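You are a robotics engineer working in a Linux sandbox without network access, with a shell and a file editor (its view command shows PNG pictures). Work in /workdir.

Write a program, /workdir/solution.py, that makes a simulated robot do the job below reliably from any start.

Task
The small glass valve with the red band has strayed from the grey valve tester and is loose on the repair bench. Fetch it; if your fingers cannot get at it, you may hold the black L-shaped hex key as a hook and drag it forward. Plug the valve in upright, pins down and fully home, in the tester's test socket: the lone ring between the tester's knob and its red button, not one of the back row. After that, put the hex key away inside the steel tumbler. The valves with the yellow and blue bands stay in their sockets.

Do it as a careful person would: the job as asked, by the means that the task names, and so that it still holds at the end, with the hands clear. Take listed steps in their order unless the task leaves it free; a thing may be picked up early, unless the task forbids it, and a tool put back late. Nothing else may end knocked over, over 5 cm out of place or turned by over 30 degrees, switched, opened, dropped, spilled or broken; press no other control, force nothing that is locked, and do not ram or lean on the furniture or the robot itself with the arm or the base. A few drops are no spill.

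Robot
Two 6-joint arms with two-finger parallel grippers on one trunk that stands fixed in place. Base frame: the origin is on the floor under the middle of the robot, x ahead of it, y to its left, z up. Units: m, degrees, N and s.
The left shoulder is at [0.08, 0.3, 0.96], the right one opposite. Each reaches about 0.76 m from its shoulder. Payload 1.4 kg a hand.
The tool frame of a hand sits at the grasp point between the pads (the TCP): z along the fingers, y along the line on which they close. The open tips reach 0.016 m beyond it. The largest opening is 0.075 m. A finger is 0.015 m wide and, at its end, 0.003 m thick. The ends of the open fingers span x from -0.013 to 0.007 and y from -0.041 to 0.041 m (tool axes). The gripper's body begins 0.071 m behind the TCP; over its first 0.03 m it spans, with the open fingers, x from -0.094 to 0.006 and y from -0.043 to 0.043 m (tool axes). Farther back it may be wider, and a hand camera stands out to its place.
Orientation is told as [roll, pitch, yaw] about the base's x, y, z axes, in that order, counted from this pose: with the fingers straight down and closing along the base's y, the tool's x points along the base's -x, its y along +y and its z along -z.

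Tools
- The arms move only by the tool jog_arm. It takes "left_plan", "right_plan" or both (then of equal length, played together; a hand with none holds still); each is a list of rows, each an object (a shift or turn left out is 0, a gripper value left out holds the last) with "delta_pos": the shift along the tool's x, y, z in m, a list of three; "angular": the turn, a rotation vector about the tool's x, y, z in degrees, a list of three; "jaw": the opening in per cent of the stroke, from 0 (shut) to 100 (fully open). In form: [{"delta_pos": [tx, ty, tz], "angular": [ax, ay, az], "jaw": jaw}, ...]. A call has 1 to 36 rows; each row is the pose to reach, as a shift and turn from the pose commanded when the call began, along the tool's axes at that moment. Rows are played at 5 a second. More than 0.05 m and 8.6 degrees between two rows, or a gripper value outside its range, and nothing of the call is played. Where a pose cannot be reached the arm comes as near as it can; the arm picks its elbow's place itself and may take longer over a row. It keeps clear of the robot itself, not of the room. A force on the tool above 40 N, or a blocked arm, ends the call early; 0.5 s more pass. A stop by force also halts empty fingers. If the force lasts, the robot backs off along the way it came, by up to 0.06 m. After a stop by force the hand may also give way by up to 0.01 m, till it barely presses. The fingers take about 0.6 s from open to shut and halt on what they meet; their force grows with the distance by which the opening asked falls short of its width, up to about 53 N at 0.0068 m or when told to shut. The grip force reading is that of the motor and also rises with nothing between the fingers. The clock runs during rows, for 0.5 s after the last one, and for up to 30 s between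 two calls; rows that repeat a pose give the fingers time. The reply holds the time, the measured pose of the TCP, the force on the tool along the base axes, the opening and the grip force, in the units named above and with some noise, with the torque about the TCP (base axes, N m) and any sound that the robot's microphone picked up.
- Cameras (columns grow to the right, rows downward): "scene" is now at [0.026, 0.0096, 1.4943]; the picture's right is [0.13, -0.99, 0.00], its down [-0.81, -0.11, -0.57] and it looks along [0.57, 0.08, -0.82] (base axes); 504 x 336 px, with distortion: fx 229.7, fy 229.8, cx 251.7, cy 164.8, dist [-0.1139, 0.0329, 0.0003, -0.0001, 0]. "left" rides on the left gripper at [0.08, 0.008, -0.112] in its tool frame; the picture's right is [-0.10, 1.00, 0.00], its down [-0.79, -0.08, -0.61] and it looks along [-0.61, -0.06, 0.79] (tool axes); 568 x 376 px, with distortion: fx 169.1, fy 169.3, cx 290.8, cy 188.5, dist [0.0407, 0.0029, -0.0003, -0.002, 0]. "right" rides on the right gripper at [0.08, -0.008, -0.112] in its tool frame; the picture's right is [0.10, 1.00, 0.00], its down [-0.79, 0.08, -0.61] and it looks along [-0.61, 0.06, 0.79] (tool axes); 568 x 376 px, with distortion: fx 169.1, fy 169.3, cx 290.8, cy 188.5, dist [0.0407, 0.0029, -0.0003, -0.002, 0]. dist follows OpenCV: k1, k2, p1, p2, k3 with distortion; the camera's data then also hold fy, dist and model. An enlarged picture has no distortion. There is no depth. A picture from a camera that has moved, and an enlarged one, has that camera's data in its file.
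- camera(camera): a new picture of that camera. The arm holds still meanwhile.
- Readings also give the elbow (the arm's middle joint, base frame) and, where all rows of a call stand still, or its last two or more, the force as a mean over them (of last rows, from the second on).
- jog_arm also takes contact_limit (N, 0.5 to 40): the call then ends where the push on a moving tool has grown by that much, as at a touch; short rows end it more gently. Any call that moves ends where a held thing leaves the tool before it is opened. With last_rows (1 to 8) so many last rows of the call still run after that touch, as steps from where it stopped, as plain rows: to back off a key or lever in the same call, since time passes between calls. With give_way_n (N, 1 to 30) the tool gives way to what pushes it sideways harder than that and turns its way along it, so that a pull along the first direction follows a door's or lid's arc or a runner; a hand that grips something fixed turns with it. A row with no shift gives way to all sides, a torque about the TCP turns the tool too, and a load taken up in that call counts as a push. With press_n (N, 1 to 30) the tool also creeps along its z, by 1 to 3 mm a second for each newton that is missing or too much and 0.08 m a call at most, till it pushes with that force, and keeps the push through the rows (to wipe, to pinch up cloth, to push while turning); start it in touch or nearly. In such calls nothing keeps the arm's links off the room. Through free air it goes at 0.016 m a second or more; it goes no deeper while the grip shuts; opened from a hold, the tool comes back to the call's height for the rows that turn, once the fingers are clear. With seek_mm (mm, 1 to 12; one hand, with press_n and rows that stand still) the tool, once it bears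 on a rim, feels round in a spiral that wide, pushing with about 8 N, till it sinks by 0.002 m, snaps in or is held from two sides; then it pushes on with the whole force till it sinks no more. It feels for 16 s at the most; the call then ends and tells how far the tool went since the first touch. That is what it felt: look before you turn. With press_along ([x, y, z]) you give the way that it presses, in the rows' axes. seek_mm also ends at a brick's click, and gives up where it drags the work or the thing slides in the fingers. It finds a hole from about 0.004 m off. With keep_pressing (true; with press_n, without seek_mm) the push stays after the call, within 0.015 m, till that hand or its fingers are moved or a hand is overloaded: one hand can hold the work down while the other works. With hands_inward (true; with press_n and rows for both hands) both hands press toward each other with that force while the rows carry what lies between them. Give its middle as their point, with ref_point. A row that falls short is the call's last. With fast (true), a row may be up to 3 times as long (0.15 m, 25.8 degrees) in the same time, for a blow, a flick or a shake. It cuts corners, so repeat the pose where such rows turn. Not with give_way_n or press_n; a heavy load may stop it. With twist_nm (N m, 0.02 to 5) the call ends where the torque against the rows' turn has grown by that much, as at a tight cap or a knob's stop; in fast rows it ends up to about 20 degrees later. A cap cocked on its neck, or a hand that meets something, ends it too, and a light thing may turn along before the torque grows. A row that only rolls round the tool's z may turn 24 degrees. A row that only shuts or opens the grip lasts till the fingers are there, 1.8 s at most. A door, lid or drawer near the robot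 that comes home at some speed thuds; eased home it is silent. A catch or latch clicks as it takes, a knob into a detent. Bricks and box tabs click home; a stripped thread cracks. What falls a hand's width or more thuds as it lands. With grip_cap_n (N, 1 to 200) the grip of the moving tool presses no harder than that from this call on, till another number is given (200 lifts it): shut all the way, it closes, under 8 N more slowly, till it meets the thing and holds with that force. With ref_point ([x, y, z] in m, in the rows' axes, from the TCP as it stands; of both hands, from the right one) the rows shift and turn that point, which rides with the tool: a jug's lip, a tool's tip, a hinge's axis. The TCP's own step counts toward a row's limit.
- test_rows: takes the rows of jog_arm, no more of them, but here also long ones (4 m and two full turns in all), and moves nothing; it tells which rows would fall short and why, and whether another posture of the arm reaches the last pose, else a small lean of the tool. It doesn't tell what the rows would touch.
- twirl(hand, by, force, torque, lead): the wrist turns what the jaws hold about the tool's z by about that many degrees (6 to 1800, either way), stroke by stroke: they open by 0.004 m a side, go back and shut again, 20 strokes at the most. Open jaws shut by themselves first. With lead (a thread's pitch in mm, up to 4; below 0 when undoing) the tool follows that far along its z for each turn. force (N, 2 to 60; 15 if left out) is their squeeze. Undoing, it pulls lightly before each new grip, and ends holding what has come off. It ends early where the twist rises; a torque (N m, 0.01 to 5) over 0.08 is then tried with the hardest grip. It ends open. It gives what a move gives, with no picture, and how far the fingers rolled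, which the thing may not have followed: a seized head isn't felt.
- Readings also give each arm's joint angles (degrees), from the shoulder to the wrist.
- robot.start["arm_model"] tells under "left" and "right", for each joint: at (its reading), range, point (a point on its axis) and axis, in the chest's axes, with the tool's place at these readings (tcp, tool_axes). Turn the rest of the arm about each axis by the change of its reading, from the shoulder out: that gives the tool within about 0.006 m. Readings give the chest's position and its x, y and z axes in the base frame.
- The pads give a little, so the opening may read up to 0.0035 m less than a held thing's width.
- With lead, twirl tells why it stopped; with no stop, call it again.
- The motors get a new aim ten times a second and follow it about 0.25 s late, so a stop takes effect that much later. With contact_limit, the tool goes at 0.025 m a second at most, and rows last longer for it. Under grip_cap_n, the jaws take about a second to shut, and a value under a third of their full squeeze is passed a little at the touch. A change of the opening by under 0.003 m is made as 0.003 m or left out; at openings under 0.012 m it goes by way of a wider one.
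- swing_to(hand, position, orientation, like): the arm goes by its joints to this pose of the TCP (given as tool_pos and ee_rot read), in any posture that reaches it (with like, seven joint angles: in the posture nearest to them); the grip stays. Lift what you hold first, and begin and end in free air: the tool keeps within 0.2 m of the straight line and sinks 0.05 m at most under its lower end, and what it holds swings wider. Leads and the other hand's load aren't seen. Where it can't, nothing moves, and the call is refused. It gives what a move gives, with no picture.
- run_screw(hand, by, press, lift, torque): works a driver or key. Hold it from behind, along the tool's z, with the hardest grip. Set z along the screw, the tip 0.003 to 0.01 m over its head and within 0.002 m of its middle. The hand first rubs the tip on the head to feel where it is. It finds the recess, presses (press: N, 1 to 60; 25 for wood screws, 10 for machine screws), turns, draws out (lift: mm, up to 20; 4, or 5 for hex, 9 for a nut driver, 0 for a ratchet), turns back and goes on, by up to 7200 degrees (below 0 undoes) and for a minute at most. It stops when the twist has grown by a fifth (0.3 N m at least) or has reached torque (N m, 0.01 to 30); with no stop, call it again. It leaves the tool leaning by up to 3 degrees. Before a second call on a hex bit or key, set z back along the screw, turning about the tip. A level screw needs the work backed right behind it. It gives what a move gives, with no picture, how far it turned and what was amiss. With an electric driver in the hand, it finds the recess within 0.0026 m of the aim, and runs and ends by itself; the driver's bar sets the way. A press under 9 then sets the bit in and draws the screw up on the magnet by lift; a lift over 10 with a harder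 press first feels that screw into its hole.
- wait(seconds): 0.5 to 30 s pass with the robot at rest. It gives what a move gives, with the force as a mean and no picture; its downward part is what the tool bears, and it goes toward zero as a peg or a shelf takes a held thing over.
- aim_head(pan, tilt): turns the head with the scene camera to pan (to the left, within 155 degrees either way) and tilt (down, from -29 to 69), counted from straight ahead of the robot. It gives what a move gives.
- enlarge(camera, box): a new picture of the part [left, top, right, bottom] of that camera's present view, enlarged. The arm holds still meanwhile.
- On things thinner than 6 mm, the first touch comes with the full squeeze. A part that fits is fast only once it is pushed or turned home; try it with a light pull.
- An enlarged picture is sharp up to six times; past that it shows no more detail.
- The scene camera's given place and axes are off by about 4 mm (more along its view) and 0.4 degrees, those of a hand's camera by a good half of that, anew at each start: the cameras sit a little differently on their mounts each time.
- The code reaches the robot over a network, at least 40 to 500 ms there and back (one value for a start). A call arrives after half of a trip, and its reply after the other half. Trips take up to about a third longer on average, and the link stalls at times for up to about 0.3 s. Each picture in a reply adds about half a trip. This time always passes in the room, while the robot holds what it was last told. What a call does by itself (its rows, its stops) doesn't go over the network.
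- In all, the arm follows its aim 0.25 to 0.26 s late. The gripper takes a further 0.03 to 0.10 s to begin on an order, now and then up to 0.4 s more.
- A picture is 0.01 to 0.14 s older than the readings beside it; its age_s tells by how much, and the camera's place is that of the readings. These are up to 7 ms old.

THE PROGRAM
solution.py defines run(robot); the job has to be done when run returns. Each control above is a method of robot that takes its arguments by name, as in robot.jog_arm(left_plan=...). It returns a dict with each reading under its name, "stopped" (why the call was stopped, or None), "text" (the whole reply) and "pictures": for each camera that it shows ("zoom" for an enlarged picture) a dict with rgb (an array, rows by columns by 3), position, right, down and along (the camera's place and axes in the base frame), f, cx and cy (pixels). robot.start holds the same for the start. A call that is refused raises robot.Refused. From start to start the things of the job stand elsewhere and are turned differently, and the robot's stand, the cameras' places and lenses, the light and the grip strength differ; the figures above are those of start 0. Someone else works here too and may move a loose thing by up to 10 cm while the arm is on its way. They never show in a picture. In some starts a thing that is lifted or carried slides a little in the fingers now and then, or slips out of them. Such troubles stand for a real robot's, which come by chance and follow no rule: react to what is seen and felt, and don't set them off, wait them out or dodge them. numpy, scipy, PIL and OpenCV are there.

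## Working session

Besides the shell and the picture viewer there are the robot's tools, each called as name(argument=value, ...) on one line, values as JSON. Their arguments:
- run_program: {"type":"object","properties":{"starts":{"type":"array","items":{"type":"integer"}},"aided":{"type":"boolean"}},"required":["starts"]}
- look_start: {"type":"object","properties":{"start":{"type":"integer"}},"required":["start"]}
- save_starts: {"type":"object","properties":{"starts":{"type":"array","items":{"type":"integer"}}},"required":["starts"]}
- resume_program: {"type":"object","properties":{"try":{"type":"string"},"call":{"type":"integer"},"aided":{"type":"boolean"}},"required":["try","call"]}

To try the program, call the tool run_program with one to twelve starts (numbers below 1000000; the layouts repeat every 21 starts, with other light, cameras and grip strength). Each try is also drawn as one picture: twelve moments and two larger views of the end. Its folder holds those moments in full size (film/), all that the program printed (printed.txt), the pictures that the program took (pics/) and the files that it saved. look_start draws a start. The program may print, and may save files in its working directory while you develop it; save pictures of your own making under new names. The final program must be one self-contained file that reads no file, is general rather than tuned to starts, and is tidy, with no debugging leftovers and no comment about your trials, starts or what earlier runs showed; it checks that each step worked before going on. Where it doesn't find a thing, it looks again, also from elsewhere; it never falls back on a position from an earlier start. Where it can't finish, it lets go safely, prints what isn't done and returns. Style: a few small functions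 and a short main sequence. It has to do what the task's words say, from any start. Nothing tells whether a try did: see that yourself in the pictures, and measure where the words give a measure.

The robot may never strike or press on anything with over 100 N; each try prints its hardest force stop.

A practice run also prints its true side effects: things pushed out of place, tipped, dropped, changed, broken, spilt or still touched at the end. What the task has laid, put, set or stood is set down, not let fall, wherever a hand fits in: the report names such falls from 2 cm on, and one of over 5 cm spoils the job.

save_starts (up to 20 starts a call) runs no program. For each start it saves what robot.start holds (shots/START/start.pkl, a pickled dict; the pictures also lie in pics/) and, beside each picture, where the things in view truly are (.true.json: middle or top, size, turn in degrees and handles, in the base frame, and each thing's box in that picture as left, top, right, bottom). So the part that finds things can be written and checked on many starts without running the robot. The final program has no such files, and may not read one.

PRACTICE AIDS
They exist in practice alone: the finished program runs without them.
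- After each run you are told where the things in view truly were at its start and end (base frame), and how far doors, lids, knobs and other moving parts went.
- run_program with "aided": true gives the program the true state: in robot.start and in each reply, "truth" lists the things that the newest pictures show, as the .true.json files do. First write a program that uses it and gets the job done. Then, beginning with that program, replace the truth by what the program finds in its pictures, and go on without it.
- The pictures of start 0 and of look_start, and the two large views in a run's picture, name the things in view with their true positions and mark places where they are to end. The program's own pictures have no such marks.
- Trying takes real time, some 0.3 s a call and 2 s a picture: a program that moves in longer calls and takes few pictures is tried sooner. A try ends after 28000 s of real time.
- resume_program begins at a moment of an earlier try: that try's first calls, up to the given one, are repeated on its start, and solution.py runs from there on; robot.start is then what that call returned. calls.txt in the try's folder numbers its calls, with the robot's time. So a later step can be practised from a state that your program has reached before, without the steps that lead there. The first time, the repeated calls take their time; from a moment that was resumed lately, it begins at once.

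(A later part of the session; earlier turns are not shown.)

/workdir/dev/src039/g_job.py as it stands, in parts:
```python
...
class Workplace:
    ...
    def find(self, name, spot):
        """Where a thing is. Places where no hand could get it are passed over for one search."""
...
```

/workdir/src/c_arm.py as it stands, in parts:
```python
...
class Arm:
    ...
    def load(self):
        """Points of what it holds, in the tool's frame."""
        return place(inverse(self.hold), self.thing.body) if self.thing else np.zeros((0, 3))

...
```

```bash
cd /workdir && cat src/c_arm.py src/a_geom.py
```

```text
# ---------------------------------------------------------------- the arms

SHOULDER_DOWN = np.eye(6)[1]        # this joint alone lowers the hand nearly straight


class Chain:
    """An arm's kinematics as its readings tell them, in the base frame."""
    JOINTS = [0, 1, 3, 4, 5, 6]     # the third of the seven readings is that of a fixed joint
    USUAL = [0, 40, 80, 30, 90, 0]

    def __init__(self, start, side):
        model, chest = start["arm_model"][side], np.array(start["chest position"])
        self.home, limits, points, axes = (np.array(model[key], float)[self.JOINTS]
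                                           for key in ("at", "range", "point", "axis"))
        self.low, self.high = limits.T
        self.points, self.axes = points + chest, axes / size(axes)[:, None]
        self.tool = frame(model["tool_axes"], model["tcp"] + chest)
        self.twists = np.zeros((6, 4, 4))
        self.twists[:, :3, :3] = np.cross(np.eye(3), self.axes[:, None])
        self.twists[:, :3, 3] = np.cross(self.points, self.axes)
        self.leftward = np.sign(axes[0, 2])

    def links(self, joints):
        """How each link is displaced from where it was at the start."""
        angles = np.radians(joints - self.home)[..., None, None]
        twists = self.twists
        links = np.eye(4) + np.sin(angles) * twists + (1 - np.cos(angles)) * (twists @ twists)
        for joint in range(1, 6):
            links[..., joint, :, :] = links[..., joint - 1, :, :] @ links[..., joint, :, :]
        return links

    def forward(self, joints):
        return self.links(joints)[..., 5, :, :] @ self.tool

    def solve(self, goals, seed=None):
        """Joint angles for one or many tool poses, and whether they reach them."""
        joints = np.zeros(goals.shape[:-2] + (6,)) + (self.USUAL if seed is None else seed)
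        if seed is None:
            joints[..., 0] = self.leftward * bearing(goals[..., :3, 3] - self.points[0])
        for _ in range(25):
            links = self.links(joints)
            at = links[..., 5, :, :] @ self.tool
            error = gap(at, goals) * np.repeat([1000, 3], 3)
            if np.abs(error).max(initial=0) < 0.01:
                break
            axes = (links[..., :3, :3] @ self.axes[..., None])[..., 0]
            levers = at[..., None, :3, 3] - place(links, self.points[:, None])[..., 0, :]
            rates = np.concatenate([np.radians(1000 * np.cross(axes, levers)), 3 * axes], -1)
            normal = rates @ np.swapaxes(rates, -1, -2) + 0.02 * np.eye(6)
            step = np.linalg.solve(normal, rates @ error[..., None])[..., 0]
            step *= 25 / np.maximum(np.abs(step).max(-1, keepdims=True), 25)
            joints = np.clip(joints + step, self.low + [0, 0, 20, 0, 0, 0], self.high)
        return joints, size(error) < 0.5

    def leeway(self, joints):
        """Degrees to the nearest joint limit; a nearly straight elbow counts as one."""
        return np.minimum(joints - self.low - [0, 0, 25, 0, 0, 0], self.high - joints).min(-1)


class Arm:
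    """One arm, with an estimate of how its true pose differs from its readings."""
    # Joint offsets, turn and shift of the shoulder, turn and shift of the camera on its mount.
    DOUBT = np.r_[[4] * 6, [1.5] * 3, [0.02] * 3, [0.25] * 3, [0.0025] * 3]
    DRIFT = np.r_[[0.05] * 6, [0.02] * 3, [0.0003] * 3, [0] * 6]
    STIFFNESS = np.array([80, 80, 80, 10, 10, 10])      # N m / rad
    WIGGLE = np.outer(np.linspace(2, 0, 16) * (-1) ** np.arange(16), [0.3, 1, -1, -0.7, 0.45, 0.4])

    def __init__(self, robot, side):
        self.robot, self.side, self.chain = robot, side, Chain(robot.start, side)
        self.forget_errors()
        self.base, self.calibrated, self.marks_seen, self.sounds = np.eye(4), False, 0, ""
        self.camera = Camera(robot, side, lambda picture: self.camera_at(picture, self.errors))
        self.mount = inverse(self.chain.tool) @ camera_pose(robot.start["pictures"][side])
        self.thing, self.hold = None, None          # what it holds, and the tool's pose on that
        self.read(robot.start)
        self.commanded = self.joints

    def read(self, reply):
        def reading(name):
            return np.array(reply[f"{self.side}_{name}"])

        turn = Rotation.from_euler("xyz", reading("ee_rot"), degrees=True).as_rotvec(degrees=True)
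        told = pose(turn, reading("tool_pos")) @ FINGERS_DOWN
        self.joints = self.chain.solve(told, reading("joint angles")[Chain.JOINTS])[0]
        self.opening, self.stopped = float(reading("gripper_width")), reply["stopped"]
        self.sounds += f" {reply.get('heard', '')}"

    @property
    def load(self):
        """Points of what it holds, in the tool's frame."""
        return place(inverse(self.hold), self.thing.body) if self.thing else np.zeros((0, 3))

    def held(self):
        """Pose of what it holds."""
        return self.tool() @ inverse(self.hold)

    def mounting(self, errors):
        return self.base @ pivot(self.chain.points[0], errors[..., 6:9], errors[..., 9:12])

    def shoulder(self):
        return place(self.base, self.chain.points[0])

    def tool(self, joints=None, errors=None):
        """True pose of the tool in the tester's frame."""
        joints = self.joints if joints is None else joints
        errors = self.errors if errors is None else errors
        return self.mounting(errors) @ self.chain.forward(joints + errors[..., :6])

    def solve(self, goals, seed=None):
        """Readings at which the tool truly has these poses, and whether they can be reached."""
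        joints, reached = self.chain.solve(inverse(self.mounting(self.errors)) @ goals, seed)
        joints = joints - self.errors[:6]
        return joints, reached & (self.chain.leeway(joints) > 0)

    def reach(self, goal, seed=None):
        joints, reached = self.solve(goal, seed)
        if not np.all(reached):
            raise Trouble(f"the {self.side} arm does not reach")
        return joints

    def rates(self, joints):
        """How far a degree of each joint moves the tool along x, y and z."""
        return linearised(lambda joints: self.tool(joints)[..., :3, 3], joints)[1]

    def column(self, joints, height):
        """Angles, 0.01 m apart, by which shoulder and elbow raise the tool straight up."""
        path = [joints]
        for _ in range(round(100 * height)):
            steps = np.linalg.pinv(self.rates(path[-1]) * [0, 1, 1, 0, 0, 0], 0.05)
            path.append(path[-1] + 0.01 * steps @ Z)

    def camera_at(self, picture, errors):
        on_hand = inverse(self.chain.forward(self.joints)) @ camera_pose(picture)
        return self.tool(errors=errors) @ on_hand @ pose(errors[..., 12:15], errors[..., 15:])

    def forget_errors(self):
        self.errors, self.spread = np.zeros(18), np.diag(self.DOUBT ** 2)

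    def correct(self, view):
        """Refine the estimate by the tester's marks in a fresh view; returns the view anew.
        While the estimate is still rough, only four or more marks together are trusted."""
        errors, spread, self.marks_seen = register(
            view, lambda errors: self.camera_at(view.picture, errors),
            self.errors, self.spread + np.diag(self.DRIFT ** 2))
        if self.calibrated or self.marks_seen >= 4:
            self.errors, self.spread = errors, spread
        return View(view.picture, self.camera.locate(view.picture))

    def correct_by(self, view, point, pixel, noise):
        """Refine the estimate by where a fresh view shows a known point."""
        self.errors, self.spread, _ = estimate(
            lambda errors: view.project(point, self.camera_at(view.picture, errors)),
            pixel, [noise] * 2, self.errors, self.spread + 4 * np.diag(self.DRIFT ** 2))

    def look(self):
        return self.correct(self.camera.look())

    def play(self, path, jaw=None, may_block=False):
        """Command these joint angles one after the other."""
        start, goals = self.chain.forward(self.commanded), self.chain.forward(np.array(path))
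        steps = gap(np.eye(4), inverse(start) @ goals)
        rows = [{"delta_pos": step[:3].tolist(), "angular": step[3:].tolist()} for step in steps]
        if jaw is not None:
            rows[0]["jaw"] = 100 * min(jaw / STROKE, 1)
        self.read(self.robot.jog_arm(**{self.side + "_plan": rows}))
        self.commanded, stopped = path[-1], self.stopped
        if stopped:
            self.relax()
            if not (may_block and "blocked" in stopped):
                raise Trouble(f"the {self.side} arm stopped: {stopped}")

    def relax(self):
        """Aim at where the arm is, so that it presses on nothing."""
        self.commanded, goal = self.joints, self.chain.forward(self.joints)
        angles = Rotation.from_matrix((goal @ FINGERS_DOWN)[:3, :3]).as_euler("xyz", degrees=True)
        self.read(self.robot.swing_to(hand=self.side, like=np.insert(self.joints, 2, 0).tolist(),
                                      position=goal[:3, 3].tolist(), orientation=angles.tolist()))

    def go(self, *stations, pace=0.04):
        """Move straight, joint-wise, through these angles, by about this distance a row."""
        path = [self.commanded]
        for station in stations:
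            tools = self.chain.forward(np.linspace(path[-1], station, 9))
            steps = gap(tools[:-1], tools[1:])
            rows = 8 * max(size(steps[:, :3]).max() / pace, size(steps[:, 3:]).max() / 7)
            path += list(np.linspace(path[-1], station, int(rows + 0.99) + 1)[1:])
        path.append(path[-1])
        for first in range(1, len(path), 30):
            self.play(path[first:first + 30])

    def settle(self, joints):
        """Come to rest at these angles: a small, fading wiggle works the joints' friction off."""
        if np.abs(joints - self.commanded).max() > 1.5:
            self.go(joints, pace=0.012)
        self.play([joints, *(joints + self.WIGGLE)])

    def lower(self, joints):
        """From rest above these angles, go down to them by the shoulder alone."""
        self.go(joints + 0.4 * SHOULDER_DOWN, pace=0.008)
        for _ in range(2):
            short = joints[1] - self.joints[1]
            if short > 0.3:
                self.play([self.commanded + short * SHOULDER_DOWN] * 2)

    def touch(self, joints):
        """Go down till the hand, or its load, bears lightly on what it meets near these angles."""
        self.settle(joints - 1.5 * SHOULDER_DOWN)
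        self.go(joints + 1.1 * SHOULDER_DOWN, pace=0.006)
        for _ in range(4):
            height = self.tool()[2, 3]
            self.go(self.commanded + 0.6 * SHOULDER_DOWN, pace=0.006)
            if height - self.tool()[2, 3] < 0.002:
                break

    def push(self, joints, force):
        """Press straight down at these angles. The aim is moved by as much as each soft joint
        yields to the force, so that the hand stays as it is. The force swells and fades again."""
        yields = -np.degrees(np.degrees(Z @ self.rates(joints))) / self.STIFFNESS
        forces = np.interp(np.arange(25), [0, 9, 13, 23], [4, force, force, 4])
        self.play(joints + np.outer(forces, yields), may_block=True)

    def lift(self, degrees):
        self.go(self.commanded - degrees * SHOULDER_DOWN, pace=0.015)

    def rise(self, height):
        self.go(*self.column(self.joints, height), pace=0.015)

    def set_jaws(self, opening):
        self.play([self.commanded] * 4, jaw=opening)


"""Plug the stray valve into the tester's test socket, then put the hex key in the tumbler.

Places are given in the tester's frame: the origin is on the panel in the middle of the test
socket, x points to the tester's back, y to its left and z up. Units: m, degrees, N.
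"""
from contextlib import suppress
from dataclasses import dataclass
from functools import partial

import cv2
import numpy as np
from scipy.ndimage import grey_closing, map_coordinates
from scipy.spatial.transform import Rotation

X, Y, Z = np.eye(3)
BENCH = -0.070                      # the bench top lies this far under the tester's panel
STROKE = 0.075                      # the jaws' largest opening


class Trouble(Exception):
    """A step did not work."""


# ---------------------------------------------------------------- geometry

def pose(turn=(0, 0, 0), shift=(0, 0, 0)):
    """4x4 transforms from rotation vectors and shifts; both may be stacked."""
    turn, shift = np.broadcast_arrays(np.radians(turn), np.asarray(shift, float))
    out = np.zeros(turn.shape[:-1] + (4, 4))
    matrices = Rotation.from_rotvec(turn.reshape(-1, 3).copy()).as_matrix()
    out[..., :3, :3] = matrices.reshape(turn.shape + (3,))
    out[..., :3, 3], out[..., 3, 3] = shift, 1
    return out


def frame(axes, origin):
    """The transform with these three axes and this origin."""
    return pose(Rotation.from_matrix(np.transpose(axes)).as_rotvec(degrees=True), origin)


def inverse(transform):
    return np.linalg.inv(transform)


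def place(transform, points):
    """A point, or rows of points, carried by a transform or by each of a stack of them."""
    if points.ndim == 1:
        return place(transform, points[None])[..., 0, :]
    return points @ np.swapaxes(transform[..., :3, :3], -1, -2) + transform[..., None, :3, 3]


def gap(start, end):
    """Shift and rotation vector, along the outer axes, from one pose to another."""
    turn = end[..., :3, :3] @ np.swapaxes(start[..., :3, :3], -1, -2)
    vectors = Rotation.from_matrix(turn.reshape(-1, 3, 3)).as_rotvec(degrees=True)
    return np.concatenate([end[..., :3, 3] - start[..., :3, 3],
                           vectors.reshape(turn.shape[:-1])], -1)


def size(vectors):
    return np.linalg.norm(vectors, axis=-1)


def unit(vectors):
    return vectors / (size(vectors)[..., None] + 1e-12)


def about(axis, angles):
    return pose(np.multiply.outer(angles, axis))


def pivot(point, turn, shift=0):
    """A turn about a point, then a shift."""
    return pose(turn, point + shift) @ pose(shift=-point)


FINGERS_DOWN = about(Y, 180)


def pointing(position, heading, lean, roll=0):
    """Tool pose whose fingers lean from straight down toward a heading."""
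    return (pose(shift=position) @ about(Z, heading) @ about(-Y, lean) @ FINGERS_DOWN
            @ about(Z, roll))


def bearing(vector):
    return np.degrees(np.arctan2(vector[..., 1], vector[..., 0]))


def circle(count):
    angles = np.arange(count) * 2 * np.pi / count
    return np.c_[np.cos(angles), np.sin(angles), np.zeros(count)]


def grid(*values):
    """Every combination of the values, one to a row."""
    return np.stack(np.meshgrid(*values, indexing="ij"), -1).reshape(-1, len(values))


def linearised(function, values):
    """A function's flattened result, and its derivatives; it has to take stacked values."""
    results = function(values + 1e-5 * np.eye(len(values) + 1, len(values), -1))
    results = results.reshape(len(results), -1)
    return results[0], (results[1:] - results[0]).T / 1e-5


def estimate(model, measured, noise, mean, spread):
    """The likeliest values, given a prior (mean, covariance) and model(values) = measured.
    Returns them with their covariance and the worst misfit in standard deviations."""
    values, measured, noise = mean, np.ravel(measured), np.ravel(noise)
    for _ in range(4):
        expected, rates = linearised(model, values)
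        gain = np.linalg.solve(rates @ spread @ rates.T + np.diag(noise ** 2), rates @ spread).T
        values = mean + gain @ (measured - expected + rates @ (values - mean))
    misfits = np.r_[(measured - expected) / noise, (values - mean) / np.sqrt(np.diag(spread))]
    return values, spread - gain @ rates @ spread, np.abs(misfits).max()
```

```bash
cd /workdir && cat dev/t34.py; python3 dev/t34.py 039_start186 left 44 52 2>&1 | cut -c1-260 | tail -20; sed -n 44,53p runs/039_start186/calls.txt | cut -c1-400; ls runs/039_start186 | head -20
```

```text
# force readings round some calls: t34.py RUN side first last
import pickle,sys,numpy as np
np.set_printoptions(precision=3,suppress=True,linewidth=200)
st,log,_=pickle.load(open(f'/workdir/runs/{sys.argv[1]}/log.pkl','rb'));s=sys.argv[2]
for i in range(int(sys.argv[3]),int(sys.argv[4])+1):
    n,k,r=log[i-1]
    if n in('camera','enlarge'): continue
    print(i,n,len(k.get(s+'_plan',[])),r[s+'_tool_pos'],r[s+'_joint angles'],'F',r[s+'_ft_force'],'w',r[s+'_gripper_width'],(r['stopped'] or '')[:20])
44 jog_arm 2 [0.6225, 0.0582, 0.9461] [22.8, 46.7, 0.0, 57.1, 28.5, 88.4, 0.9] F [6.4, -2.7, 0.9] w 0.0198 
45 jog_arm 17 [0.6234, 0.0572, 0.957] [22.9, 45.7, 0.0, 57.1, 28.3, 88.6, 0.9] F [-1.0, -0.6, -1.1] w 0.0198 
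46 jog_arm 6 [0.623, 0.0574, 0.9422] [22.8, 47.0, 0.0, 57.5, 27.8, 88.4, 1.0] F [-7.2, 2.8, 0.3] w 0.0198 
47 jog_arm 3 [0.6233, 0.0575, 0.9416] [22.8, 47.1, 0.0, 57.4, 27.9, 88.4, 0.9] F [-7.8, 3.0, 1.4] w 0.0198 
48 jog_arm 25 [0.6221, 0.0568, 0.9374] [22.9, 46.6, 0.0, 59.5, 26.0, 88.5, 0.9] F [-4.5, 2.3, 1.6] w 0.0198 
49 jog_arm 25 [0.6231, 0.0568, 0.9343] [22.9, 46.9, 0.0, 59.6, 25.6, 88.4, 1.0] F [-1.5, 0.0, 3.0] w 0.0198 stopped in row 11 (l
50 swing_to 0 [0.623, 0.057, 0.9347] [22.8, 46.9, 0.0, 59.5, 25.8, 88.4, 1.0] F [-8.1, 4.3, -2.0] w 0.0198 
51 jog_arm 9 [0.5856, 0.19, 0.9758] [7.2, 26.7, 0.0, 84.3, 21.3, 69.8, -19.8] F [-2.5, -0.4, 0.6] w 0.0198 
52 jog_arm 3 [0.5862, 0.1893, 0.9556] [7.2, 29.1, 0.0, 84.1, 21.3, 69.6, -19.7] F [0.7, -0.1, 0.0] w 0.0198 
44 87.1 s jog_arm
45 91.3 s jog_arm
46 93.3 s jog_arm
47 94.8 s jog_arm
48 100.6 s jog_arm
49 103.5 s jog_arm
50 104.5 s swing_to
51 107.5 s jog_arm
52 109.0 s jog_arm
53 113.2 s jog_arm
calls.txt
film
film.png
log.pkl
pics
printed.txt
solution.py
```

```bash
cd /workdir; cat dev/hook.py dev/x0.py
```

```text
# ---- dev only
import pickle, time
np.set_printoptions(precision=2,suppress=True,linewidth=220)
class Spy:
    def __init__(s,r): s.r=r;s.log=[];s.start=r.start;s.Refused=r.Refused;s.notes=[];s.truth=r.start.get('truth')
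    def __getattr__(s,n):
        def f(**k):
            r=getattr(s.r,n)(**k);s.log.append((n,k,r));s.last=r
            if r.get('truth'): s.truth=r['truth']
            return r
        return f
    def keep(s,tag,**k): s.notes.append((tag,len(s.log),k))
    def save(s): pickle.dump((s.start,s.log,s.notes),open('log.pkl','wb'))
experiment=main=run
def run(robot):
    spy=Spy(robot)
    try: experiment(spy)
    finally: spy.save()
```

```bash
cd /workdir && python3 - <<'E'
import pickle,glob
st,log,_=pickle.load(open('runs/039_start186/log.pkl','rb'))
for i in (48,49,50): print(i,log[i-1][2]['text'][:700].replace('\n',' | '),'\n')
import collections
c=collections.Counter()
for d in sorted(glob.glob('runs/03[4-9]_start*')):
    try: st,log,_=pickle.load(open(d+'/log.pkl','rb'))
    except Exception as e: continue
    for i,(n,k,r) in enumerate(log):
        if r.get('stopped'): c[(r['stopped'][r['stopped'].find(':')+1:][:50], len(k.get('left_plan',k.get('right_plan',[]))))]+=1
for k,v in c.items(): print(v,k)
E
```

```text
48 t: 100.6 | left_tool_pos: [0.6221, 0.0568, 0.9374] | left_ee_rot: [-2.6, -47.8, -21.5] | left_ft_force: [-4.5, 2.3, 1.6] | left_wrist_torque: [-0.06, 0.02, -0.03] | left_gripper_width: 0.0198 | left_grip_force: 58.8 | left_joint angles: [22.9, 46.6, 0.0, 59.5, 26.0, 88.5, 0.9] | left_elbow: [0.2548, 0.218, 1.141] | right_tool_pos: [0.2585, -0.549, 1.0898] | right_ee_rot: [0.0, -59.7, -51.4] | right_ft_force: [-0.1, -0.9, -0.4] | right_wrist_torque: [0.03, 0.03, 0.0] | right_gripper_width: 0.075 | right_grip_force: 0.0 | right_joint angles: [-51.5, -29.9, 0.0, 119.9, 30.4, 89.9, -0.1] | right_elbow: [-0.0089, -0.2129, 1.1888] | left joints allow a turn about the tool's z of: [120.0, -120.0] | chest position: [-0.0, -0.0001, 0.9 

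49 t: 103.5 | left_tool_pos: [0.6231, 0.0568, 0.9343] | left_ee_rot: [-2.7, -47.8, -21.4] | left_ft_force: [-1.5, 0.0, 3.0] | left_wrist_torque: [0.02, -0.02, 0.06] | left_gripper_width: 0.0198 | left_grip_force: 59.1 | left_joint angles: [22.9, 46.9, 0.0, 59.6, 25.6, 88.4, 1.0] | left_elbow: [0.2561, 0.217, 1.14] | right_tool_pos: [0.2585, -0.5488, 1.0897] | right_ee_rot: [0.0, -59.6, -51.3] | right_ft_force: [0.5, -0.6, 0.6] | right_wrist_torque: [-0.03, 0.03, 0.0] | right_gripper_width: 0.075 | right_grip_force: 0.1 | right_joint angles: [-51.5, -29.9, 0.0, 119.9, 30.4, 89.9, -0.1] | right_elbow: [-0.0101, -0.213, 1.189] | left joints allow a turn about the tool's z of: [120.0, -120.0] | chest position: [-0.0002, -0.0001, 0.96 

50 t: 104.5 | left_tool_pos: [0.623, 0.057, 0.9347] | left_ee_rot: [-2.7, -47.8, -21.4] | left_ft_force: [-8.1, 4.3, -2.0] | left_wrist_torque: [-0.05, -0.1, -0.01] | left_gripper_width: 0.0198 | left_grip_force: 58.7 | left_joint angles: [22.8, 46.9, 0.0, 59.5, 25.8, 88.4, 1.0] | left_elbow: [0.2561, 0.217, 1.14] | right_tool_pos: [0.2585, -0.5488, 1.0897] | right_ee_rot: [0.0, -59.6, -51.3] | right_ft_force: [0.3, 0.4, -0.9] | right_wrist_torque: [-0.02, 0.01, 0.03] | right_gripper_width: 0.075 | right_grip_force: 0.0 | right_joint angles: [-51.5, -29.9, 0.0, 119.9, 30.4, 89.9, -0.1] | right_elbow: [-0.0101, -0.213, 1.189] | chest position: [-0.0, -0.0001, 0.9602] | chest axes: [[1.0, 0.0, 0.0], [0.0, 1.0, 0.0], [0.0, 0.0, 1.0] 

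1 (' the force on the tool passed its limit at 43 N (t', 3)
1 (' the held thing left the tool; the commanded pose ', 30)
6 (' the held thing left the tool; the commanded pose ', 7)
1 (' the force on the tool passed its limit at 40 N (t', 4)
2 (' the held thing left the tool; the commanded pose ', 9)
1 (' the held thing left the tool; the commanded pose ', 28)
3 (' the held thing left the tool; the commanded pose ', 8)
1 (' the held thing left the tool; the commanded pose ', 27)
1 (' the held thing left the tool; the commanded pose ', 22)
1 (' the held thing left the tool; the commanded pose ', 5)
1 (' the held thing left the tool; the commanded pose ', 25)
1 (' the force on the tool passed its limit at 40 N (t', 25)
```

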